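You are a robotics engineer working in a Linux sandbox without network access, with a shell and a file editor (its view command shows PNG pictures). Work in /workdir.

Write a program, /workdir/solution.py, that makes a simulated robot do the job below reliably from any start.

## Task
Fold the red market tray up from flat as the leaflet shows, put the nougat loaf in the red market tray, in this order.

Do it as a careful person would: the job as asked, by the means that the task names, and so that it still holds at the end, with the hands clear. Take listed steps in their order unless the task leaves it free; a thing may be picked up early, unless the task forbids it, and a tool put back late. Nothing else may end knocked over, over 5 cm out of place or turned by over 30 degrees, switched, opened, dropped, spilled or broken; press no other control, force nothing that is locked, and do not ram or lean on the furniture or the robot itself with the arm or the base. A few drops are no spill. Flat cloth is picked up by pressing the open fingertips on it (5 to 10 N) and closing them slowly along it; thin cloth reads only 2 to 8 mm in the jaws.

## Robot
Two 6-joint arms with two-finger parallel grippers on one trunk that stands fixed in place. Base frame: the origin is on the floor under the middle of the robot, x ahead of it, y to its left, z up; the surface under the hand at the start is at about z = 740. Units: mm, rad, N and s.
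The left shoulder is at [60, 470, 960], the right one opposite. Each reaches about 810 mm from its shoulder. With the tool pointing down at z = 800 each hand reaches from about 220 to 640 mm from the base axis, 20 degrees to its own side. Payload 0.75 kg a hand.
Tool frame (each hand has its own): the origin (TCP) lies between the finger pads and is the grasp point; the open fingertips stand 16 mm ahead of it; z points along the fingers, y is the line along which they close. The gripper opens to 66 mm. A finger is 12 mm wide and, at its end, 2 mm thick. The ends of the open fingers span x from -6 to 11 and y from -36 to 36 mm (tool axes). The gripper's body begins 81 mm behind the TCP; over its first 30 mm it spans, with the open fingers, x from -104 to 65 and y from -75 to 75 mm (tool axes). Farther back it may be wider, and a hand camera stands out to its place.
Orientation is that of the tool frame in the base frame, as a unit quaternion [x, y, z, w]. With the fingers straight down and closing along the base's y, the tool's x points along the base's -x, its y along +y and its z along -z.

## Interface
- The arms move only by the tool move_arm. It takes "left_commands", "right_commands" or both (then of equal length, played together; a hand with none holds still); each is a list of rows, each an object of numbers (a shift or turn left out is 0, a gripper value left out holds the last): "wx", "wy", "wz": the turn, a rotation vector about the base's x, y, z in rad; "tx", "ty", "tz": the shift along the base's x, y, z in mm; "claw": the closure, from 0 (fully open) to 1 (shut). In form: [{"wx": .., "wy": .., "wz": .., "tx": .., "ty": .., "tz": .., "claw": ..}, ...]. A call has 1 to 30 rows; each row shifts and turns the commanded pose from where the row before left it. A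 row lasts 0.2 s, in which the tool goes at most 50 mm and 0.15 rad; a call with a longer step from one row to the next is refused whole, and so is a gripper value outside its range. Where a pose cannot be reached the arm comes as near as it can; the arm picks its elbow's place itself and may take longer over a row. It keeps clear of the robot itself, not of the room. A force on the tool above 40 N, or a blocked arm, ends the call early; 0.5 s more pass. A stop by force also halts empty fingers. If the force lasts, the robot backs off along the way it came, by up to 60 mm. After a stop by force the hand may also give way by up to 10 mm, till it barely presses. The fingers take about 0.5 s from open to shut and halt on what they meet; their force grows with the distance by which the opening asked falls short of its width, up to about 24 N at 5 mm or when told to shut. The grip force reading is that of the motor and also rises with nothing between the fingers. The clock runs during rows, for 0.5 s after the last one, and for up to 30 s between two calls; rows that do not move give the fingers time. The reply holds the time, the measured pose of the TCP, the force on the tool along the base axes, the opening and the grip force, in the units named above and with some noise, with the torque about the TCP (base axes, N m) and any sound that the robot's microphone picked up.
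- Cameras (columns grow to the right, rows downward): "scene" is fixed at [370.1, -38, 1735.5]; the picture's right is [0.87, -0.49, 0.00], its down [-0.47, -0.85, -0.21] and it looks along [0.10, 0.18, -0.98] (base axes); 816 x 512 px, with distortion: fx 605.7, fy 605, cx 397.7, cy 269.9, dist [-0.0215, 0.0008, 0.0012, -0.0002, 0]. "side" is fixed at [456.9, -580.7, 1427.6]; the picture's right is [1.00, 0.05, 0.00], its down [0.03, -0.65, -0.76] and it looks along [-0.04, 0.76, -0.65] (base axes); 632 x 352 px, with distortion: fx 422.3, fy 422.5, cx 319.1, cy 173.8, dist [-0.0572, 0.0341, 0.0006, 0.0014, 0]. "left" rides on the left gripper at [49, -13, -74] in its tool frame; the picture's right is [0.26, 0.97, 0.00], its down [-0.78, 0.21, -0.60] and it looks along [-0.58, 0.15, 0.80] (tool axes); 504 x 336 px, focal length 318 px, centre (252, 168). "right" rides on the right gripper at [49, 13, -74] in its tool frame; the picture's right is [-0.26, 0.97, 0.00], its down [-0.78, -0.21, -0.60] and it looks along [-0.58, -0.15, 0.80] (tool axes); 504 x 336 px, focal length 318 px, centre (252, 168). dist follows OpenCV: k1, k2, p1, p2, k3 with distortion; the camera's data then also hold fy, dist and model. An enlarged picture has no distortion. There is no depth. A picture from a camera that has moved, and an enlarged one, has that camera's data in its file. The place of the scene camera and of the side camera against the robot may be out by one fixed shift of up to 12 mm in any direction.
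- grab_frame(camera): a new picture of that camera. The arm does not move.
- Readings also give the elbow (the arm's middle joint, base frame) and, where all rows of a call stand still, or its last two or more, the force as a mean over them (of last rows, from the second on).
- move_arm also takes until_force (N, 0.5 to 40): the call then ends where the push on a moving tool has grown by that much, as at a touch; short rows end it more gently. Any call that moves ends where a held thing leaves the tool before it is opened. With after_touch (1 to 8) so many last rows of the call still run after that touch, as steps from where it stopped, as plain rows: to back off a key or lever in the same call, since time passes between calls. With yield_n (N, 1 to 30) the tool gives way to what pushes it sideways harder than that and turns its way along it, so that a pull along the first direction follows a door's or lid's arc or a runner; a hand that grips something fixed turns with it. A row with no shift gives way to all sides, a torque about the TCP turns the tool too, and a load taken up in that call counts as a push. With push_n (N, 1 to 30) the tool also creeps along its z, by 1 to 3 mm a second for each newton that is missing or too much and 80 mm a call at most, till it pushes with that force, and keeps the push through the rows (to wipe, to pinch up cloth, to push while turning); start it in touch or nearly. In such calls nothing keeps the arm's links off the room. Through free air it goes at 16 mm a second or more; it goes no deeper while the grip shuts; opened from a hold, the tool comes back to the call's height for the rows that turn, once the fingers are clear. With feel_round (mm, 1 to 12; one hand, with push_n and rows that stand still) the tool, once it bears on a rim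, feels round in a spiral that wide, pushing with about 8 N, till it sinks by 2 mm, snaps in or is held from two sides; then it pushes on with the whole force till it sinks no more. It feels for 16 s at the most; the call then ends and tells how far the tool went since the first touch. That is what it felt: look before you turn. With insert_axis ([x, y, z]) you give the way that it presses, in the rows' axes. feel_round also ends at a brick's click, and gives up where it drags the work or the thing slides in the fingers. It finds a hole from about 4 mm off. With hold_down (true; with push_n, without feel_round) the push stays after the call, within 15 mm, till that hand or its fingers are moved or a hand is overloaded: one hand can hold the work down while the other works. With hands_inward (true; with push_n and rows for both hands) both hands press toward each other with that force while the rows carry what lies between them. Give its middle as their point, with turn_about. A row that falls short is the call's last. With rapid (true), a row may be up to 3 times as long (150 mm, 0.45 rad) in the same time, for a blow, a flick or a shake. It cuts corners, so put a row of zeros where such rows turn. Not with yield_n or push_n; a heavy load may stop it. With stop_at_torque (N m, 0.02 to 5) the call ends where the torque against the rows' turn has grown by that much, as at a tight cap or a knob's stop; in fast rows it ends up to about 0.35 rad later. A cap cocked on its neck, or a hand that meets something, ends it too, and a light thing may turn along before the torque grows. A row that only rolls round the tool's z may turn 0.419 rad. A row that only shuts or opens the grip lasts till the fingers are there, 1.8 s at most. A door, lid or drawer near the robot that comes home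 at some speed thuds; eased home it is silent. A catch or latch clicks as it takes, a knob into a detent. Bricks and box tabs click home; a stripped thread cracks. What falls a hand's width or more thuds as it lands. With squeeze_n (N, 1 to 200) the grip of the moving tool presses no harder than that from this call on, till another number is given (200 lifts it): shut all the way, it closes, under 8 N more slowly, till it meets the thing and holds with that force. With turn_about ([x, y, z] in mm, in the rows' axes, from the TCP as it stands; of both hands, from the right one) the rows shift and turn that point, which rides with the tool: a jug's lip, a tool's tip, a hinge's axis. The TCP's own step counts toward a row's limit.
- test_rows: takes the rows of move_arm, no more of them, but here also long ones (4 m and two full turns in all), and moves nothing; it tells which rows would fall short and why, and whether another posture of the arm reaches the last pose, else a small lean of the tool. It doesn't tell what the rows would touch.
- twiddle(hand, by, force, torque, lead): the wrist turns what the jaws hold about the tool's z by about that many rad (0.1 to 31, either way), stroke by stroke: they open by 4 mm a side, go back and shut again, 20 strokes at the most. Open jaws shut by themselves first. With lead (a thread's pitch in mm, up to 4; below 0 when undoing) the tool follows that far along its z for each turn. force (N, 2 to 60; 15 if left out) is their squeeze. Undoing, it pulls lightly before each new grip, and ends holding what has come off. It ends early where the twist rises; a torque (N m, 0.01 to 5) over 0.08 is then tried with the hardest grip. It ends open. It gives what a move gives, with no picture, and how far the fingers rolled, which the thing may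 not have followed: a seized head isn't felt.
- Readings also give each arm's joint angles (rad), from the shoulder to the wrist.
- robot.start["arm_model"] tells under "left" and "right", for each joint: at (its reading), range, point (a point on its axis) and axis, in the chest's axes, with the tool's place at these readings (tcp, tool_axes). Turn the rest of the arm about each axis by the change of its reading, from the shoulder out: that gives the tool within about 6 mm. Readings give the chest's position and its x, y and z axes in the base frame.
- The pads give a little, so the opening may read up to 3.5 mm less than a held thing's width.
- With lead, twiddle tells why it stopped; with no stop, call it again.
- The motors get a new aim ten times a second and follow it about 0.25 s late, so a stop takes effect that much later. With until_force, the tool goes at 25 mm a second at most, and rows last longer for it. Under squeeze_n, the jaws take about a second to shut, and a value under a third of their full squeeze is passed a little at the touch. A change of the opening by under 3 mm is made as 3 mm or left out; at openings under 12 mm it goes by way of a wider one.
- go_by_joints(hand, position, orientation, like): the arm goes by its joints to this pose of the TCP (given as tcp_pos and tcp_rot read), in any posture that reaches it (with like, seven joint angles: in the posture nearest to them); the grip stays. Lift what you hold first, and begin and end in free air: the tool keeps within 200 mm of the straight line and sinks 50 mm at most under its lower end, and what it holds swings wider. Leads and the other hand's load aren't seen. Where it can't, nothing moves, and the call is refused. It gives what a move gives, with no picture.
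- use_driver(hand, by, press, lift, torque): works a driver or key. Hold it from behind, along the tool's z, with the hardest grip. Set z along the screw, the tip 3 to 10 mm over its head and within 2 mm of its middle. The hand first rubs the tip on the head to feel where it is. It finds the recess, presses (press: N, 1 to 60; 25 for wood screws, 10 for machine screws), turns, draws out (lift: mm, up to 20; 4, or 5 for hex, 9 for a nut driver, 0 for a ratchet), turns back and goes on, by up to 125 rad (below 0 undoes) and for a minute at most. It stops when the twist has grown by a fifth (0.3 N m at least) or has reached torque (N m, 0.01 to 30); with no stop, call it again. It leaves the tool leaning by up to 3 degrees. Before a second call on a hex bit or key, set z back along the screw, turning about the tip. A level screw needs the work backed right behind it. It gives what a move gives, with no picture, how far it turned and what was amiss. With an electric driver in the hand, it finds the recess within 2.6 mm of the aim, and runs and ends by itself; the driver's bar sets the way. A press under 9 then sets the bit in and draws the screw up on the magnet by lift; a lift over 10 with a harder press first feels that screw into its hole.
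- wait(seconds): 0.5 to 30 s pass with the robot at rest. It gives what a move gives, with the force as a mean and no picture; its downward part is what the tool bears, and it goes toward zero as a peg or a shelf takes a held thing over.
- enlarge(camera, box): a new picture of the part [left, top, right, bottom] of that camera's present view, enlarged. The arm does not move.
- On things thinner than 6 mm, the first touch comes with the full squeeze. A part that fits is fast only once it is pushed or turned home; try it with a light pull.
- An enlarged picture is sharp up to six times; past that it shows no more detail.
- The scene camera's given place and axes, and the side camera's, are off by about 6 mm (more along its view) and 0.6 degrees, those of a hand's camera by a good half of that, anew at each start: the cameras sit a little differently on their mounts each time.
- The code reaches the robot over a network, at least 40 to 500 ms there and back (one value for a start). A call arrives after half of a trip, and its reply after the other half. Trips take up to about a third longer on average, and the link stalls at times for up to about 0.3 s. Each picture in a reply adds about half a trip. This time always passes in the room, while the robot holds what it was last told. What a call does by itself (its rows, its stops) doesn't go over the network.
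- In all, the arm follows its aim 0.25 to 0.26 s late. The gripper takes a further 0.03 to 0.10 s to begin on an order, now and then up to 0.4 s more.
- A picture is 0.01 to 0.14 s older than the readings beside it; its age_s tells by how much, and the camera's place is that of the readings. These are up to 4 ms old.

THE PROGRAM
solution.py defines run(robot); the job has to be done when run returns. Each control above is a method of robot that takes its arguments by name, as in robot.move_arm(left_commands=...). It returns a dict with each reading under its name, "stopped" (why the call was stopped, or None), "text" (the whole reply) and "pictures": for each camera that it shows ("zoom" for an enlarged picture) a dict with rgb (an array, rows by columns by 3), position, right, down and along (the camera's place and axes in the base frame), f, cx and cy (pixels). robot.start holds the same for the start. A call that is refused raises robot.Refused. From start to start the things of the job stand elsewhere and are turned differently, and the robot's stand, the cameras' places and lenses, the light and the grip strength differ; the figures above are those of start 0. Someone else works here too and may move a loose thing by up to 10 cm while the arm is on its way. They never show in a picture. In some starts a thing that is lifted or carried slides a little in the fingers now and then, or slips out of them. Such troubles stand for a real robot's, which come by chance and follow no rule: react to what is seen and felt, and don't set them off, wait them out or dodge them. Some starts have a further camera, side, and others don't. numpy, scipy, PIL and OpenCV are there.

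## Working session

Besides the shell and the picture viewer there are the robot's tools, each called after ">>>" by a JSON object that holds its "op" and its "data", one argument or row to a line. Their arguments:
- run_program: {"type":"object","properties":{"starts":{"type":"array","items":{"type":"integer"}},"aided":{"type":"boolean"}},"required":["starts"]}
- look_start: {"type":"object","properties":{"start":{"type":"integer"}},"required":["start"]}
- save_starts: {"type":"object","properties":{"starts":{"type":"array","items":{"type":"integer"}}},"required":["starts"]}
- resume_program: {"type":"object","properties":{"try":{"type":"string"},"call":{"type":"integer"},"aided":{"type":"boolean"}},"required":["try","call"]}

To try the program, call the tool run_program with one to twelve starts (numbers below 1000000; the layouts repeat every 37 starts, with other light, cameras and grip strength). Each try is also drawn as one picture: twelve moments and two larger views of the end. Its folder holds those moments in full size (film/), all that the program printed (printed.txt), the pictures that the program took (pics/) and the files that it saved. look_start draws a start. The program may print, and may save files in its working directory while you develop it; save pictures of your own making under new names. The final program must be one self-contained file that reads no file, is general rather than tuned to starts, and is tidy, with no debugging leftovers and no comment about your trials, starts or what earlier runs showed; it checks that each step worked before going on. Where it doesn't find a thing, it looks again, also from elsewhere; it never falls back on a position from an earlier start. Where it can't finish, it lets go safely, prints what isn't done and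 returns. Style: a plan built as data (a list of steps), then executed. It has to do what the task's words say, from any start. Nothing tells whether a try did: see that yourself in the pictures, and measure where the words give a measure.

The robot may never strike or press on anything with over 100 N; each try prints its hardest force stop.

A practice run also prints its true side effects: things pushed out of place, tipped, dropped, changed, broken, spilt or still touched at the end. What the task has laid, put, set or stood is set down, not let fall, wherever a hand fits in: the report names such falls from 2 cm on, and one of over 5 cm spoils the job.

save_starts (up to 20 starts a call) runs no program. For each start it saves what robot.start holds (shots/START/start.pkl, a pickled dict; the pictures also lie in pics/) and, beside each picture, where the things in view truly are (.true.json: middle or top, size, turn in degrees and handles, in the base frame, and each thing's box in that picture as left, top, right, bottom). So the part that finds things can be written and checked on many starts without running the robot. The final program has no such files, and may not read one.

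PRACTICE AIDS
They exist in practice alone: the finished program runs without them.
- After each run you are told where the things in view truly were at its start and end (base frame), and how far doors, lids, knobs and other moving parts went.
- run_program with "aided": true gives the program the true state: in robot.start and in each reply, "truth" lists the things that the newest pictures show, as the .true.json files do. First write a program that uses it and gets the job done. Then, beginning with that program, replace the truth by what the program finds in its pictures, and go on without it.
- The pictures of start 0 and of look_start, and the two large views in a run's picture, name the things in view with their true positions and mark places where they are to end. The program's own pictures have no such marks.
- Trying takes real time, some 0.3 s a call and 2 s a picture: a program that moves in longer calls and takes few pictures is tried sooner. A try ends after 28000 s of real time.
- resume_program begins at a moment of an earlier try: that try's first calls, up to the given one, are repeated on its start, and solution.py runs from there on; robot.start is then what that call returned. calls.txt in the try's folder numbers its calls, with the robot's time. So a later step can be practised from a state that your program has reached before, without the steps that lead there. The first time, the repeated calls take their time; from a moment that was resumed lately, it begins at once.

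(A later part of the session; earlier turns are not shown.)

View /workdir/dev/a.png

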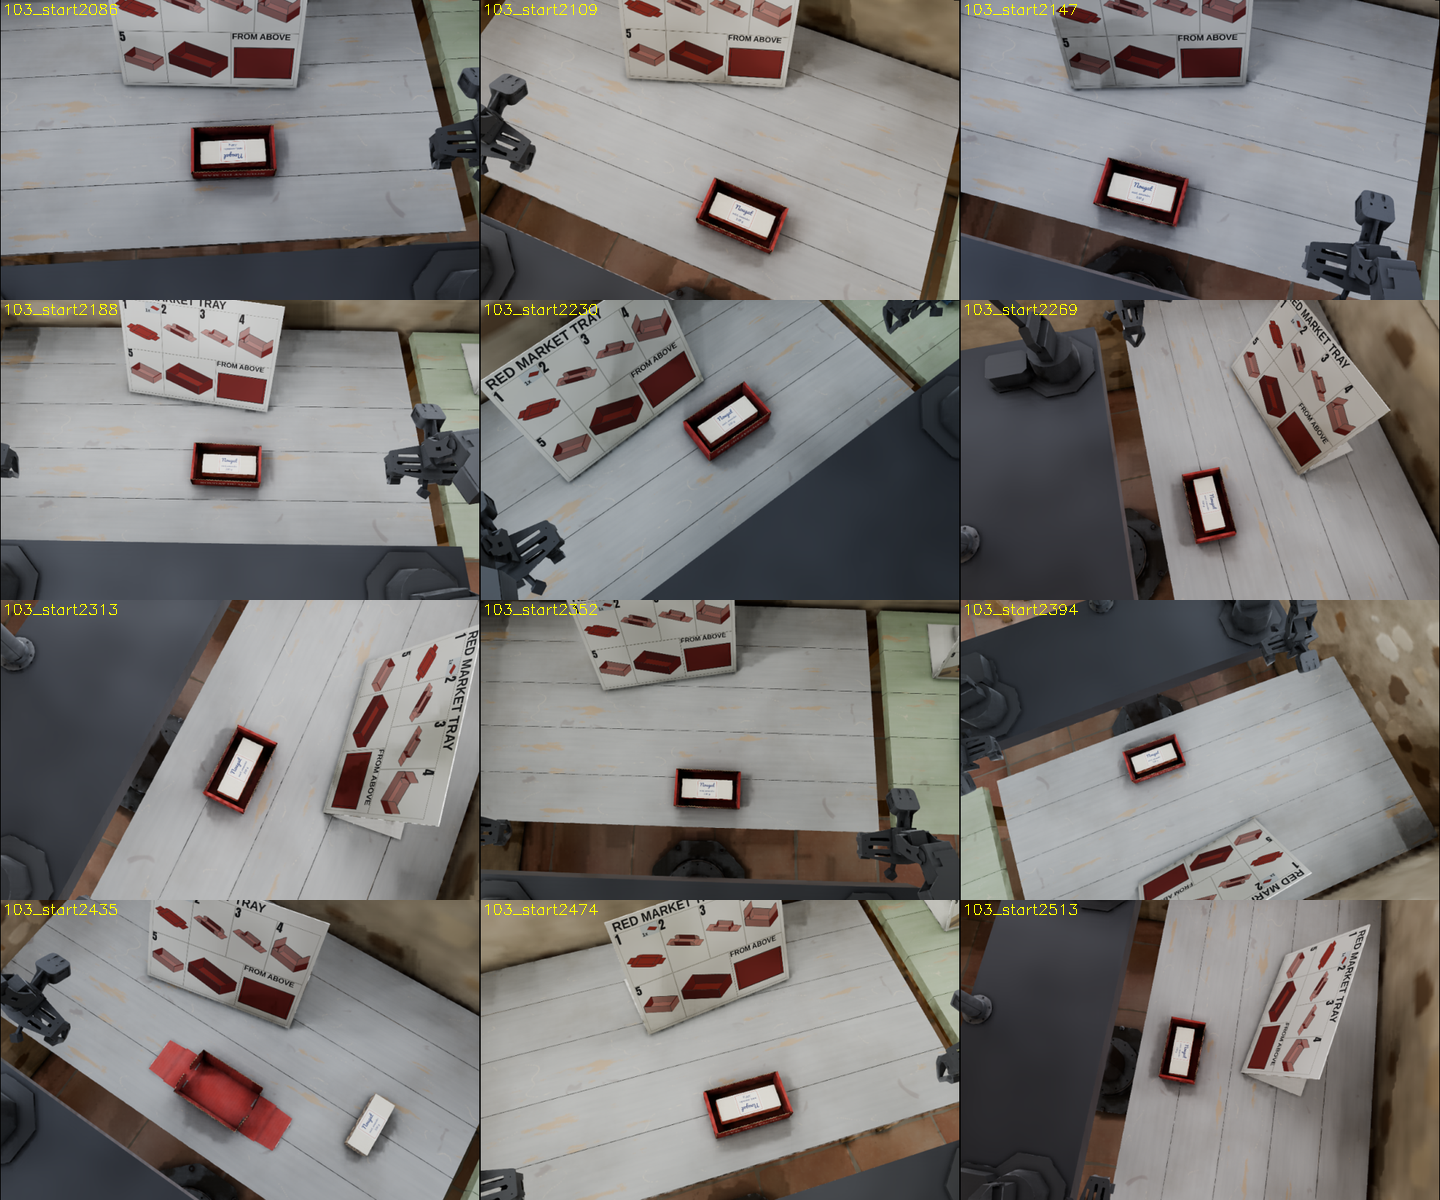

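```bash
cd /workdir && cat src/[a-z]_*.py | cmp - solution.py && echo same; wc -l src/*.py; ls runs/103_start2435 runs/103_start2435/pics | head -80; cat runs/103_start2435/printed.txt
```

```text
same
  359 src/a_core.py
  298 src/b_vision.py
  124 src/c_room.py
  245 src/d_plans.py
  618 src/e_job.py
   33 src/f_plan.py
   12 src/z_run.py
 1689 total
runs/103_start2435:
calls.txt
film
film.png
pics
printed.txt
solution.py

runs/103_start2435/pics:
000_left.json
000_left.png
000_right.json
000_right.png
000_scene.json
000_scene.png
000_side.json
000_side.png
004_zoom.json
004_zoom.png
005_zoom.json
005_zoom.png
006_zoom.json
006_zoom.png
007_zoom.json
007_zoom.png
013_left.json
013_left.png
017_left.json
017_left.png
021_left.json
021_left.png
025_left.json
025_left.png
029_left.json
029_left.png
034_left.json
034_left.png
042_right.json
042_right.png
045_right.json
045_right.png
047_right.json
047_right.png
050_right.json
050_right.png
052_right.json
052_right.png
055_right.json
055_right.png
061_zoom.json
061_zoom.png
062_zoom.json
062_zoom.png
063_zoom.json
063_zoom.png
064_zoom.json
064_zoom.png
065_zoom.json
065_zoom.png
069_right.json
069_right.png
076_zoom.json
076_zoom.png
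090_left.json
090_left.png
091_zoom.json
091_zoom.png
107_left.json
107_left.png
108_zoom.json
108_zoom.png
119_left.json
119_left.png
120_zoom.json
120_zoom.png
133_left.json
133_left.png
134_zoom.json
134_zoom.png
151_left.json
Could not turn in the left ears: it did not work.
Not done: turn in the left ears; close the left end; press the left tabs home; close the right end; press the right tabs home; set the long walls upright; bring the tray within reach of both hands; put the loaf in the tray
```

```bash
cd /workdir && cat src/e_job.py
```

```text
# ---------------------------------------------------------------- the job

def downward(newtons):
    return vec(0, 0, -newtons)


class Scene:
    """The robot, and what it has seen of the tray and the room."""

    def __init__(self, robot):
        self.rig = Rig(robot)
        self.room = self.rig.room
        self.left, self.right = self.rig.left, self.rig.right
        self.tray = Tray([400, 100, 90] + [0] * len(CREASES))
        self.seen = self.tray.folded({})       # as it was at the last look
        self.misfit = np.inf
        self.rolled = {1: False, -1: False}     # whether the jaws got the two walls of that end together
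        self.too_flat = set()           # ears that have turned out to need more folding
        self.leaning = None             # the loaf's place, if it has been left leaning on the tray's wall

    def arm_at(self, end):
        """The tray lies across the table with its end 1 on the left and its side 1 near the robot."""
        return self.left if end == 1 else self.right

    def park(self, *arms):
        self.rig.travel({arm: shift(300, 430 * arm.side, 945) @ DOWN for arm in arms}, OPEN, squeeze_n=200)

    def views(self):
        """Pictures of the table: the whole scene, and then from the hands for as long as more are asked for."""
        yield self.rig.scene_view()
        for x, y in ((470, -250), (450, -60), (430, 100), (450, 260)):
            yield self.watch(self.left if y > 0 else self.right, vec(x, y, TABLE), 400, 35)

    def locate_blank(self):
        for view in self.views():
            blank, cover = search_tray([view], self.tray, np.arange(0, 180, 4))
            if cover > 0.5:
                doubt = np.r_[10, 10, 4, np.zeros(len(CREASES))]
                self.tray = fit_outline([view], blank, doubt, (0, 0), (8, 5, 3, 3)).tray
                return
        raise Failed("the blank is not to be seen")

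    def locate_loaf(self):
        for view in self.views():
            place, contrast = find_loaf(view, LOAF_GROUND)
            if contrast > LOAF_CONTRAST:
                self.room.loaf = place
                return
        raise Failed("the loaf is not to be seen")

    def locate_loaf_at_tray(self):
        """A view from the side tells whether the loaf lies flat or leans on the wall."""
        view = self.watch(self.right, carry(self.tray.pose, vec(-70, 0, 0)), 400, 35)
        self.park(self.left, self.right)
        self.leaning, contrast = find_loaf(view, LOAF_ON_WALL, posed=on_wall(self.tray))
        if contrast < max(LOAF_CONTRAST, find_loaf(view, LOAF_GROUND)[1]):
            self.leaning = None
            self.locate_loaf()

    def locate_leaflet(self):
        for view in self.views():
            place, quality = find_leaflet(view, self.tray)
            if quality > 0.4:
                self.room.leaflet = place
                return

    def survey(self):
        """Find the table's edge, the flat blank, the leaflet and the loaf."""
        self.room.near_edge = find_near_edge(self.rig.scene_view())
        self.locate_blank()
        self.locate_leaflet()
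        self.locate_loaf()

    def viewpoints(self, arm, centre, distances):
        """Easy poses of the fingertips from which the hand's camera looks at a place, and from how far."""
        leans = np.radians(vec(0, 15, -15, 30, -30))
        yaw, roll, pitch, distance = grid(np.radians(np.arange(0, 360, 15)), leans, leans, distances).reshape(-1, 4).T
        tools = np.tile(np.eye(4), (len(yaw), 1, 1))
        tools[:, :3, :3] = spun(yaw, 2) @ spun(roll, 0) @ spun(pitch, 1) @ DOWN[:3, :3]
        target = carry(arm.mount, distance[:, None] * vec(0, -0.13, 1))
        tools[:, :3, 3] = centre - np.einsum("nij,nj->ni", tools[:, :3, :3], target)
        tips = tools @ shift(*TIP)
        from_above = ((tools @ arm.mount)[:, 2, 2] < -0.6) & (tips[:, 2, 3] > TABLE + 65)
        easy = from_above & (arm.strain(tips[:, None], self.room) < 1)
        return tips[easy], distance[easy]

    def varied_viewpoints(self, arm, count=6):
        """Views of the blank from close by, in postures that differ as much as they can."""
        tips, distance = self.viewpoints(arm, self.tray.pose[:3, 3], np.arange(290, 500, 40))
        angles = arm.posture(tips @ shift(*-TIP))
        chosen, apart = [], np.linalg.norm(angles - angles.mean(axis=0), axis=1)
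        for _ in range(count):
            chosen.append((apart / distance ** 2).argmax())
            apart = np.linalg.norm(angles[:, None] - angles[chosen], axis=2).min(axis=1)
        return tips[sorted(chosen, key=lambda i: angles[i, 5])]

    def sights_of_blank(self, arm):
        sights = []
        for tips in self.varied_viewpoints(arm):
            self.rig.travel({arm: tips})
            sights.append(sight_of(arm, self.rig.hand_view(arm), self.tray))
        self.park(arm)
        if sights.count(None) > len(sights) / 2:
            raise Missed("the blank")
        return [sight for sight in sights if sight]

    def calibrate(self):
        """Learn from the flat blank what the joint readings and the cameras' places are off by."""
        sights = self.sights_of_blank(self.left) + self.sights_of_blank(self.right)
        place, self.misfit = calibrate([self.left, self.right], self.tray, sights)
        self.tray = self.tray.moved(place)
        self.park(self.left, self.right)
        view = self.rig.scene_view(self.tray.pose[:3, 3], 230)
        self.rig.scene_error += fit_outline([view], self.tray, 0, (10, 0.01), (60, 40, 20, 12, 8, 5, 3)).cameras[0]

    def get_ready(self):
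        self.park(self.left, self.right)
        self.survey()
        self.calibrate()
        self.survey()

    def watch(self, arm, centre, distance=400, slope=50):
        """Take a picture of a place with a hand's camera, from the side of that hand."""
        options = []
        for heading, lean in product((-90, -70, -50), (slope - 28, slope - 38)):
            tool = rot_z(heading * arm.side) @ rot_y(-lean) @ DOWN
            tool[:3, 3] = centre - carry(tool @ arm.mount, vec(0, -0.15, 1) * distance)
            options.append(Option(tool @ shift(*TIP), [tool @ shift(*TIP)]))
        self.rig.travel({arm: self.easiest(arm, options)}, OPEN, squeeze_n=200)
        return self.rig.hand_view(arm)

    def look(self, arm, *creases):
        """See where the tray is now and how it is folded; these creases have been worked on."""
        centre = self.tray.pose[:3, 3]
        views = [self.watch(arm, centre), self.rig.scene_view(centre, 250)]
        self.seen = read_tray(views, self.tray, self.seen, creases)
        self.tray = self.seen.folded({})

    def rate(self, arm, options, motions):
        """For each option and each motion of the tray, how awkward that would be: up to 1 will do."""
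        crowding = {id(tray): tray for option in options for tray in option.trays}
        crowding = {key: self.crowding(tray, motions) for key, tray in crowding.items()}
        return np.array([np.max([arm.strain(motions[:, None] @ option.poses, self.room),
                                 *(crowding[id(tray)] for tray in option.trays)], axis=0) + option.handicap
                         for option in options])

    def crowding(self, tray, motions):
        return (50 - self.room.clearance(carry(motions, tray.rim()[0][::6, 1])).min(axis=1)) / 40

    def easiest(self, arm, options):
        """The choice of the first option that is easy enough, else that of the easiest."""
        options = list(options)
        return options[np.maximum(self.rate(arm, options, np.eye(4)[None])[:, 0], 0.75).argmin()].choice

    def handier(self, options):
        return min((self.left, self.right), key=lambda arm: self.rate(arm, options, np.eye(4)[None]).min())

    def stations(self):
        """A grid of places to which the tray might be moved; only a standing wall lets it be turned."""
        yaws = (80, 90, 100) if wall_grips(self.tray) else self.tray.place[2:]
        return grid(np.arange(self.room.near_edge + 90, 480, 14), np.arange(-50, 330, 35), yaws)

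    def strain_at(self, places, needs):
        """How awkward it would be with the tray at each of these places to meet all needs (arm, options)."""
        motions = on_table(places.reshape(-1, 3)) @ inverse(self.tray.pose)
        strains = [self.rate(arm, list(options), motions).min(axis=0) for arm, options in needs]
        return np.max(strains, axis=0).reshape(places.shape[:-1])

    def best_station(self, needs, later):
        """Where the tray had best be for the needs, and if possible for later ones; and the strain there."""
        places, here = self.stations(), self.tray.place
        halfway = on_table((places + here).reshape(-1, 3) / 2) @ inverse(self.tray.pose)
        on_the_way = self.crowding(self.tray, halfway).reshape(places.shape[:-1])
        strains = np.maximum(self.strain_at(places, needs), on_the_way)
        cost = (np.maximum(strains, 0.8) + maximum_filter(strains, (3, 1, 1)) / 3
                + np.linalg.norm((places - here)[..., :2], axis=-1) / 2000 + np.abs(places[..., 2] - 90) / 200)
        if later:
            cost += np.minimum(self.strain_at(places, later), 1.2) / 2
        return places.reshape(-1, 3)[cost.argmin()], strains.flat[cost.argmin()]


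class Hands(Scene):
    """Single moves of the hands."""

    def approach(self, arm, pose, opening, squeeze=200):
        """Travel to a place behind the pose, along the fingers, and go in."""
        self.rig.travel({arm: self.rig.aloft(run_up(pose))}, opening, squeeze_n=squeeze)
        self.rig.move({arm: [Way(run_up(pose))]}, free=True)
        self.rig.move({arm: [Way(pose)]}, step=12)

    def shut(self, arm, *poses):
        """Go through the poses and shut the jaws at the last; tells whether they hold card."""
        self.rig.move({arm: [*map(Way, poses), Way(poses[-1], opening=0)]}, rest=3)
        return arm.opening > 0.4

    def release(self, arm, pose, opening):
        """Go to the pose, open the jaws there and draw the fingers off."""
        self.rig.move({arm: [Way(pose), Way(pose), Way(pose, opening=opening), Way(pose),
                             Way(pose @ shift(0, 0, -RUN_UP - 10))]})

    def withdraw(self):
        """Open both jaws where they are and take the hands away."""
        for arm in (self.right, self.left):
            self.let_up(arm, min(OPEN, arm.opening + 16))
        self.park(self.left, self.right)

    def let_up(self, arm, opening=None):
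        """Take the load off the fingertips where they are, then lift them."""
        tips, arm.aim = arm.tips, arm.tool
        self.rig.move({arm: [Way(tips), Way(shift(0, 0, 3) @ tips, opening=opening), Way(shift(0, 0, 12) @ tips),
                             Way(shift(0, 0, 70) @ tips)]})

    def drag(self, arm, path):
        """Press the fingertips on the blank and pull it along bit by bit, easing off where the push grows."""
        way = path[-1, :3, 3] - path[0, :3, 3]
        pull, press, lag = 2.5 * way / (np.linalg.norm(way) + 2), 8, np.zeros(6)
        self.approach(arm, path[0], 56)
        for poses in (path[:1], *np.array_split(path[1:], len(path) // 3 + 1), path[-1:]):
            self.rig.move({arm: [Way(displaced(pose, lag), pull + downward(press)) for pose in poses]}, step=10, rest=1)
            lag = np.clip(lag + 0.7 * difference(poses[-1], arm.tips) * (1, 1, 0, 0, 0, 1), -GIVE / 3, GIVE / 3)
            press -= max(0, arm.force[2] - 15) / 2
        self.let_up(arm)

    def take_wall(self, arm, grip):
        """Come down astride the long wall at this grip, however it leans, and shut the jaws on it."""
        walls = [inverse(grip) @ self.tray.crease(wall) @ rot_x(90 - self.tray[wall]) for wall in WALLS]
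        low, high = min((carry(wall, [(0, 0, 22), (0, 0, HEIGHT)])[:, 1] for wall in walls), key=np.linalg.norm)
        self.approach(arm, grip @ shift(0, (low + high) / 2), 30 + abs(high - low))
        if not self.shut(arm, grip):
            self.release(arm, grip, 40)
            self.look(arm, *WALLS)
            raise Missed("a long wall")

    def slide(self, arm, path):
        """Take the tray by a long wall and slide it along."""
        self.take_wall(arm, path[0])
        self.rig.move({arm: [Way(shift(0, 0, 1) @ pose) for pose in path]})
        self.release(arm, path[-1], 38)

    def move_tray(self, goal):
        grips = wall_grips(self.tray)
        options = list(along_route(grips or floor_grips(), route_to(self.tray.place, goal)))
        arm = self.handier(options)
        (self.slide if grips else self.drag)(arm, self.easiest(arm, options))
        self.tray = self.tray.moved(goal)
        self.look(arm)

    def make_room(self, list_needs, now=None):
        """Move the tray till so many of the needs, which are listed anew for each place of it, can be met."""
        for _ in range(5):
            needs = list_needs()
            here = self.strain_at(self.tray.place, needs[:now])
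            if here < 0.97 and self.tray.place[0] > self.room.near_edge + 75:
                return
            goal, there = self.best_station(needs[:now], needs[now or len(needs):])
            if here < there + 0.08 and self.tray.place[0] > self.room.near_edge + 75:
                return
            self.move_tray(goal)
        raise Missed("the tray's place")


class Job(Hands):
    """The steps of the job."""

    def pinch_ear(self, arm, ear, press=13):
        """Start a flat ear: one fingertip holds the card down, the other lifts the ear's edge."""
        level, flip = self.easiest(arm, pinch_options(self.tray, ear))
        force = downward(press)
        self.approach(arm, shift(0, 0, 10) @ level @ rot_x(3) @ flip, OPEN)
        self.rig.move({arm: [Way(level @ rot_x(3) @ flip, force * share) for share in (0, 0, 0.3, 0.6, 1)]}, step=3)
        for roll in np.arange(2.3, -1, -0.35):
            tips = level @ rot_x(roll)
            self.rig.move({arm: [Way(tips @ flip, force)]})
            if arm.moment @ level[:3, 0] > -0.01 * press:
                break
        self.rig.move({arm: [Way(tips @ flip, force, 44)]}, rest=5, squeeze_n=7)
        pivot = tips @ shift(0, arm.opening / 2, 0)
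        self.rig.move({arm: [Way(pivot @ rot_x(-tilt) @ flip, force) for tilt in np.arange(0, 46, 2.5)]},
                      point=TIP + vec(0, flip[1, 1] * arm.opening / 2, 0))
        self.let_up(arm, OPEN)
        self.tray[ear] = 22
        self.too_flat.discard(ear)

    def seize(self, arm, bite):
        self.approach(arm, bite.entry, bite.opening)
        return self.shut(arm, bite.touch, bite.touch, bite.shut)

    def lift_wall(self, arm, ear):
        bite, path, place = self.easiest(arm, lift_options(self.tray, ear))
        if not self.seize(arm, bite):
            self.too_flat.add(ear)
            return self.release(arm, bite.shut, 30)
        self.rig.move({arm: [Way(pose) for pose in path[:-2]]}, rest=12)
        self.rig.move({arm: [Way(path[-2])]}, step=15)
        self.release(arm, path[-1], 36)
        self.tray = self.tray.moved(place).folded({("wall", ear[2]): 30})
< truncated lines 299-303 >
...t, 30)
        self.rig.move({arm: [Way(pose) for pose in path[:-1]]}, rest=1)
        self.rig.wait(5)
        self.release(arm, path[-1], 30)
        self.tray = self.tray.moved(place).folded({wall: 72})

    def wall_needs(self, ear):
        """What is left to do to raise the wall of this ear."""
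        tray, wall, needs = self.tray, ("wall", ear[2]), []
        if tray[wall] < 18:
            if tray[ear] < 13 or ear in self.too_flat:
                needs.append(pinch_options(tray, ear))
                tray = tray.folded({ear: 24})
            needs.append(lift_options(tray, ear))
            tray = tray.folded({wall: 30})
        return [(self.left, list(options)) for options in (*needs, bend_options(tray, wall))]

    def walls_up(self):
        return sum(self.tray[wall] > 71 for wall in WALLS)

    def next_ear(self):
        """The ear by which to go on: the one furthest along, or else the first that is easy, the far wall first."""
        ears = [("ear", end, side) for side in (-1, 1) for end in (1, -1) if self.tray["wall", side] <= 71]
        needs = {ear: self.wall_needs(ear) for ear in ears}
        strains = {}
        for ear in ears:
            if len(needs[ear]) < 3:
                strains[ear] = len(needs[ear]) - 9
        for ear in ears:
            if min(strains.values(), default=9) > 0.95:
                strains[ear] = max(self.strain_at(self.stations(), [need]).min() for need in needs[ear])
        return min(strains, key=strains.get)

    def raise_wall(self):
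        """Do the next thing towards a long wall: start an ear, lift the wall by it, or fold the wall."""
        ear = self.next_ear()
        wall, left_to_do = ("wall", ear[2]), len(self.wall_needs(ear))
        self.make_room(lambda: self.wall_needs(ear), 1)
        if left_to_do == 3:
            self.pinch_ear(self.left, ear)
        elif left_to_do == 2:
            self.lift_wall(self.left, ear)
        else:
            self.bend_wall(self.left, wall)
        self.look(self.left, wall, ear)

    def end_needs(self, end):
        """All that is still to be done at an end."""
        worker, tray = self.arm_at(end), self.tray
        work = [*(tuck_options(tray, ear) for ear in self.loose_ears(end)), crease_options(tray, end),
                roll_options(tray.folded({("outer", end): 21}), end)]
        return [(self.arm_at(-end), list(hold_options(tray, end))), *((worker, list(options)) for options in work)]

    def hold(self, end):
        """Grip the near wall with the hand from the other end; gives that grip, and the one that sets it upright."""
        holder = self.arm_at(-end)
        grips = self.easiest(holder, hold_options(self.tray, end))
        self.take_wall(holder, grips[0])
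        self.rig.move({holder: [Way(grips[0], downward(5))]})
        self.tray["wall", 1] = max(self.tray["wall", 1], 84)
        if self.leaning is None:
            self.look(self.arm_at(end))
        return grips

    def let_go(self, holder, grip):
        self.release(holder, grip, 26)
        self.look(holder, *WALLS)

    def loose_ears(self, end):
        return [ear for ear in ears_at(end) if self.tray[ear] < 70 or ear in self.too_flat]

    def tuck_ears(self, end):
        self.make_room(lambda: self.end_needs(end))
        arm, (grip, _) = self.arm_at(end), self.hold(end)
        for ear in self.loose_ears(end):
            path = self.easiest(arm, tuck_options(self.tray, ear))
            self.approach(arm, path[0], 34)
            if self.shut(arm, path[0]):
                self.rig.move({arm: [Way(pose) for pose in path[1:-1]]})
                self.rig.wait(4)
                self.release(arm, path[-1], 20)
                self.tray[ear] = 85
                self.too_flat.discard(ear)
            else:
                self.release(arm, path[0], 34)
            self.look(arm, ear)
        self.let_go(self.arm_at(-end), grip)

    def reach_under(self, end, grip, way):
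        """Get a fingertip under an end that lies flat, while the holder lifts the tray."""
        holder = self.arm_at(-end)
        self.rig.move({holder: [Way(grip), Way(shift(0, 0, 35) @ grip)]}, step=10)
        self.approach(self.arm_at(end), way.pose, way.opening)
        self.rig.move({holder: [Way(shift(0, 0, 15) @ grip), Way(grip), Way(grip, downward(5))]}, rest=2)

    def crease_end(self, end, grip):
        """Fold the crease between the outer wall and the top so far that it stays square."""
        arm = self.arm_at(end)
        scoop, fold, push = self.easiest(arm, crease_options(self.tray, end))
        self.reach_under(end, grip, scoop[0])
        if self.tray["top", end] + self.tray["inner", end] < 15:
            self.rig.follow(arm, scoop[1:])
            if not self.shut(arm, fold[0]):
                self.too_flat.update(ears_at(end))      # they may have held the outer wall down
                return self.release(arm, fold[0], 30)
            self.rig.move({arm: [Way(pose) for pose in fold[1:]]}, step=8, rest=1)
            self.rig.move({arm: push[:1]}, step=8)
        for way in push[1:-2]:
            self.rig.move({arm: [way]}, step=8)
        self.rig.wait(4)
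        self.rig.move({arm: push[-2:] + [Way(run_up(push[-1].pose))]}, step=15)
        self.tray = self.tray.folded({("outer", end): 12, ("top", end): 76, ("inner", end): 2})

    def squeeze_end(self, arm, low):
        """Squeeze the two walls of an end together, harder and lower down where the tabs stick on the floor."""
        for height, squeeze in ((9, 8), (9, 16), (9, 200), (4, 200), (1, 200)):
            pose = shift(0, 0, height) @ low
            self.rig.move({arm: [Way(pose, opening=14 if squeeze == 8 else 22)]}, step=4, rest=1)
            self.rig.move({arm: [Way(pose, opening=0)]}, rest=7, squeeze_n=squeeze)
            if arm.opening < 9:
                return True
        return False

    def stroke_end(self, end, low):
        """Stroke the two walls of an end downwards, which draws the inner one home: its two tabs then click."""
        arm, high = self.arm_at(end), shift(0, 0, 9) @ low
        for squeeze in (8, 12, 16):
            if not self.tabs_home(end):
                self.rig.move({arm: [Way(high, opening=0)]}, rest=7, squeeze_n=squeeze)
                self.rig.move({arm: [Way(low, downward(1.3 * squeeze))]}, step=2, rest=3)
                self.rig.move({arm: [Way(low), Way(low, opening=14)]}, rest=3)
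                self.rig.move({arm: [Way(high)]}, step=4)

    def roll_end(self, end, grip, upright):
        arm, holder = self.arm_at(end), self.arm_at(-end)
        ways, shut = self.easiest(arm, roll_options(self.tray, end))
        if self.tray["outer", end] < 18:
            self.reach_under(end, grip, ways[0])
        else:
            self.approach(arm, ways[0].pose, OPEN)
        self.rig.follow(arm, ways[1:3])
        self.rig.move({holder: [Way(upright, downward(5))]}, rest=2)
        self.rig.follow(arm, ways[3:])
        self.rolled[end] = self.squeeze_end(arm, shut)
        if self.rolled[end]:
            self.stroke_end(end, shut)
        self.release(arm, shift(0, 0, 9) @ shut, 20 if self.rolled[end] else 45)
        angles = (89, 86, 94) if self.rolled[end] else SPRUNG_END
        self.tray = self.tray.folded(dict(zip(flap(end) + ears_at(end) + WALLS, (*angles, 90, 90, 89, 84))))

    def close_end(self, end):
        if self.loose_ears(end) and not self.end_creased(end):
            self.tuck_ears(end)
        self.make_room(lambda: self.end_needs(end))
        arm, (grip, upright) = self.arm_at(end), self.hold(end)
        if not self.end_creased(end):
            self.crease_end(end, grip)
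            self.look(arm, *flap(end))
        if self.end_creased(end):
            self.roll_end(end, grip, upright)
            self.look(arm, *flap(end), *WALLS)
            grip = upright
        self.let_go(self.arm_at(-end), grip)

    def end_creased(self, end):
        return self.tray["top", end] + self.tray["inner", end] > 60

    def end_closed(self, end):
        return self.rolled[end] and self.tray["outer", end] > 78

    def reach_for_loaf(self, place, grip, posed=on_table):
        """Take a last look at the loaf from just above it, come down and shut the jaws; gives its place."""
        arm, self.room.loaf = self.right, None
        self.rig.travel({arm: posed(place) @ above_loaf(grip)}, OPEN)
        self.rig.move({arm: [Way(posed(place) @ above_loaf(grip))]}, free=True)
        seen, contrast = find_loaf(self.rig.hand_view(arm), around(place, 12, 3), 0.3, posed)
        if contrast < LOAF_CONTRAST / 2.5 or np.abs(seen - place).max() > 10:      # the hand shades it
            raise Missed("the loaf")
        self.rig.move({arm: [Way(posed(seen) @ pose) for pose in (above_loaf(grip), grip)]}, step=12)
        self.grip_loaf(posed(seen) @ grip)
        return seen

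    def grip_loaf(self, pose):
        self.rig.move({self.right: [Way(pose, opening=0)]}, rest=7, squeeze_n=LOAF_SQUEEZE)
        self.check_grip()

    def check_grip(self):
        if not LOAF[1] - 13 < self.right.opening < LOAF[1] + 3:
            self.leave_loaf()
            raise Missed("the loaf")

    def leave_loaf(self):
        arm = self.right
        tips, arm.aim = arm.tips, arm.tool
        ways = [Way(tips), Way(tips, opening=62), Way(tips), Way(tips), Way(shift(0, 0, 70) @ tips)]
        self.rig.move({arm: ways}, step=15)

    def slide_loaf(self, goal):
        arm, place, self.room.loaf = self.right, self.loaf_towards(goal[2]), None
        grip = inverse(on_table(place)) @ self.easiest(arm, along_route(loaf_grips(), route_to(place, goal)))[0]
        path = on_table(route_to(self.reach_for_loaf(place, grip), goal)) @ grip
        self.rig.move({arm: [Way(pose, downward(-2)) for pose in path]}, rest=2)
        self.leave_loaf()

    def loaf_towards(self, yaw):
        """The loaf's place, with the yaw as near to this one as its symmetry allows."""
        return vec(*self.room.loaf[:2], yaw + wrap(self.room.loaf[2] - yaw, 180))

    def loaf_aside(self):
        outline = np.r_[LOAF_CORNERS, (LOAF_CORNERS + np.roll(LOAF_CORNERS, 1, axis=0)) / 2]
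        x, y, _ = carry(on_table(self.room.loaf), outline).T
        return np.all((y < -222) | (y < -160) & (x > 530))

    def move_loaf(self, goal):
        self.room.tray = self.tray.place if self.end_closed(-1) else None
        try:
            self.slide_loaf(goal)
        finally:
            self.room.tray = None
            self.park(self.left, self.right)
            self.locate_loaf()

    def clear_loaf(self):
        """Slide the loaf to the right, out of the way of the tray, to the nearest spot where it has room to turn."""
        spots = np.array([(545, y, TABLE) for y in (-262, -290, -320)])
        x, y, _ = spots[np.minimum(self.room.clearance(spots, but_loaf=True), 70).argmax()]
        self.move_loaf(vec(x, y, 0))

    def square_walls(self):
        """Set the long walls upright; the ears in the closed ends hold them there."""
        for wall in WALLS:
            if self.tray[wall] < 86:
                options = list(square_options(self.tray, wall))
                arm = self.handier(options)
                grip, upright = self.easiest(arm, options)
                self.take_wall(arm, grip)
                self.rig.move({arm: [Way(upright)]}, rest=6)
                self.release(arm, upright, 20)
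                self.tray[wall] = 89
                self.look(arm, wall)

    def tabs_home(self, end):
        """Each end has two tabs, which click as they take."""
        return self.rig.clicks >= 2 + 2 * self.rolled[-end]

    def seat_tabs(self, end):
        """Press on the top of an end and, if that won't do, square the walls; close it again if it has sprung open."""
        arm, self.seen = self.arm_at(end), self.tray.folded(dict(zip(flap(end), SPRUNG_END)))
        self.look(arm, *flap(end))
        if not self.end_closed(end):
            return self.close_end(end)
        self.press_top(arm, end)
        if not self.tabs_home(end):
            self.square_walls()

    def press_top(self, arm, end):
        top = self.easiest(arm, top_options(self.tray, end))
        self.approach(arm, shift(0, 0, 6) @ top, 30)
        for newtons in (2, 4, 6, 8, 10):
            if not self.tabs_home(end):
                self.rig.move({arm: [Way(top, downward(newtons))]}, step=3, rest=3)
        self.let_up(arm)
        self.look(arm)

    def loaf_needs(self):
        poses = self.tray.pose @ np.r_[[shift(LOAF_WAITS) @ LEFT_END_GRIP], SEESAW[::3] @ RIGHT_END_GRIP,
                                       [SEESAW[-1] @ RIGHT_END_GRIP]]
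        return [(self.left, list(hold_options(self.tray, -1))), (self.right, [Option(None, poses)])]

    def lean_loaf(self):
        """Lean the loaf on the wall by its left end and take it by its right end."""
        place = self.reach_for_loaf(self.loaf_towards(self.tray.place[2]), LEFT_END_GRIP)
        path = leaning_path(place, self.tray) @ LEFT_END_GRIP
        self.rig.move({self.right: [Way(pose, LOAF_SHARE) for pose in path]}, step=8, rest=2)
        self.check_grip()
        grip = self.tray.pose @ SEESAW[0] @ RIGHT_END_GRIP
        self.rig.move({self.right: [Way(path[-1], opening=OPEN), *map(Way, [path[-1]] * 3), Way(grip)]}, step=15)
        self.grip_loaf(grip)

    def walk_loaf_in(self):
        if self.leaning is None:
            self.lean_loaf()
            seesaw = SEESAW[1:]
        else:
            posed = on_wall(self.tray)
            start = inverse(self.tray.pose) @ posed(self.reach_for_loaf(self.leaning, RIGHT_END_GRIP, posed))
            seesaw = SEESAW[SEESAW[:, 0, 3] > start[0, 3] + 3]
        path = self.tray.pose @ seesaw @ RIGHT_END_GRIP
        ways = [Way(pose, LOAF_SHARE) for pose in path] + [Way(path[-1], downward(1))]
        self.rig.move({self.right: ways}, step=8, rest=2)
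        self.leave_loaf()

    def loaf_in_tray(self):
        """The loaf's x, y and yaw in the tray's frame."""
        place = self.loaf_towards(self.tray.place[2])
        return vec(*carry(inverse(self.tray.pose), on_table(place)[:3, 3])[:2], place[2] - self.tray.place[2])

    def loaf_is_in(self):
        return self.leaning is None and np.all(np.abs(self.loaf_in_tray()) < (22, 28, 20))

    def put_loaf(self):
        """Slide the loaf up to the tray's right end or, if it is there, walk it in."""
        if self.leaning is None and np.any(np.abs(self.loaf_in_tray() - (LOAF_WAITS, 0, 0)) > (20, 30, 15)):
            return self.move_loaf(vec(*carry(self.tray.pose, vec(LOAF_WAITS, 0, 0))[:2], self.tray.place[2]))
        _, grip = self.hold(-1)
        try:
            self.walk_loaf_in()
        finally:
            self.release(self.left, grip, 20)
            self.locate_loaf_at_tray()

    def place_tray(self):
        self.make_room(self.loaf_needs)

    def tray_in_reach(self):
        return self.strain_at(self.tray.place, self.loaf_needs()) < 1.05
```

```bash
cd /workdir && cat src/f_plan.py src/z_run.py; sed -n 1,400p runs/103_start2435/calls.txt | cut -c1-140 | tail -150 | awk 'NR%3==0' | head -60; ls runs/103_start2435/pics | grep png | tail -40 | tr '\n' ' '
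```

```text
# ---------------------------------------------------------------- the plan

Step = namedtuple("Step", "name do done tries")

PLAN = [
    Step("find the blank and the loaf", Job.get_ready, lambda job: job.misfit < 3, 3),
    Step("move the loaf out of the way", Job.clear_loaf, Job.loaf_aside, 4),
    Step("raise the first long wall", Job.raise_wall, lambda job: job.walls_up() >= 1, 10),
    Step("raise the second long wall", Job.raise_wall, lambda job: job.walls_up() == 2, 10),
    Step("turn in the right ears", lambda job: job.tuck_ears(-1), lambda job: not job.loose_ears(-1), 3),
    Step("turn in the left ears", lambda job: job.tuck_ears(1), lambda job: not job.loose_ears(1), 3),
    Step("close the left end", lambda job: job.close_end(1), lambda job: job.end_closed(1), 4),
    Step("press the left tabs home", lambda job: job.seat_tabs(1), lambda job: job.tabs_home(1), 4),
    Step("close the right end", lambda job: job.close_end(-1), lambda job: job.end_closed(-1), 4),
    Step("press the right tabs home", lambda job: job.seat_tabs(-1), lambda job: job.tabs_home(-1), 4),
    Step("set the long walls upright", Job.square_walls, lambda job: min(job.tray[wall] for wall in WALLS) > 85, 2),
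    Step("bring the tray within reach of both hands", Job.place_tray, Job.tray_in_reach, 2),
    Step("put the loaf in the tray", Job.put_loaf, Job.loaf_is_in, 8),
]


def carry_out(job, step):
    for _ in range(step.tries):
        if step.done(job):
            return
        try:
            step.do(job)
        except Missed as missed:
            print(f"{step.name}: missed {missed}")
    if not step.done(job):
        raise Failed("it did not work")


def run(robot):
    job = Job(robot)
    for number, step in enumerate(PLAN):
        try:
            carry_out(job, step)
        except (Failed, ValueError, robot.Refused) as trouble:
            print(f"Could not {step.name}: {trouble}.")
            print("Not done:", "; ".join(later.name for later in PLAN[number:]))
            return job.withdraw()
    print("The tray is folded and the loaf lies in it.")
187 500.0 s move_arm
190 514.4 s move_arm
193 520.7 s enlarge
196 530.4 s move_arm
199 539.6 s move_arm
202 543.6 s enlarge
205 558.3 s move_arm
208 562.1 s move_arm
211 566.7 s enlarge
214 576.7 s move_arm
217 586.5 s move_arm
220 596.4 s move_arm
223 602.8 s enlarge
226 613.1 s move_arm
229 623.3 s move_arm
232 638.2 s move_arm
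235 642.5 s move_arm
238 654.9 s grab_frame
241 661.3 s move_arm
244 667.2 s move_arm
247 673.1 s grab_frame
250 683.0 s move_arm
253 687.3 s move_arm
256 689.5 s grab_frame
259 698.2 s move_arm
262 702.5 s move_arm
265 715.3 s wait
268 725.2 s grab_frame
271 733.5 s move_arm
274 743.3 s move_arm
277 753.0 s move_arm
280 759.5 s enlarge
283 776.2 s move_arm
286 784.1 s move_arm
289 792.5 s move_arm
292 796.5 s move_arm
295 804.2 s move_arm
298 808.5 s move_arm
301 817.9 s move_arm
304 820.9 s move_arm
307 833.8 s grab_frame
310 847.2 s move_arm
313 851.5 s move_arm
316 853.7 s grab_frame
319 862.5 s move_arm
322 867.6 s move_arm
325 875.1 s grab_frame
328 884.9 s move_arm
331 891.0 s enlarge
334 900.2 s move_arm
192_left.png 193_zoom.png 205_left.png 206_zoom.png 218_left.png 219_zoom.png 230_left.png 231_zoom.png 240_left.png 241_zoom.png 250_right.png 251_zoom.png 263_right.png 264_zoom.png 275_right.png 276_zoom.png 280_left.png 281_zoom.png 290_left.png 291_zoom.png 299_left.png 300_zoom.png 312_left.png 313_zoom.png 324_left.png 325_zoom.png 330_right.png 331_zoom.png 339_left.png 340_zoom.png 349_left.png 350_zoom.png 354_right.png 355_zoom.png 363_left.png 364_zoom.png 373_left.png 374_zoom.png 378_right.png 379_zoom.png 
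```

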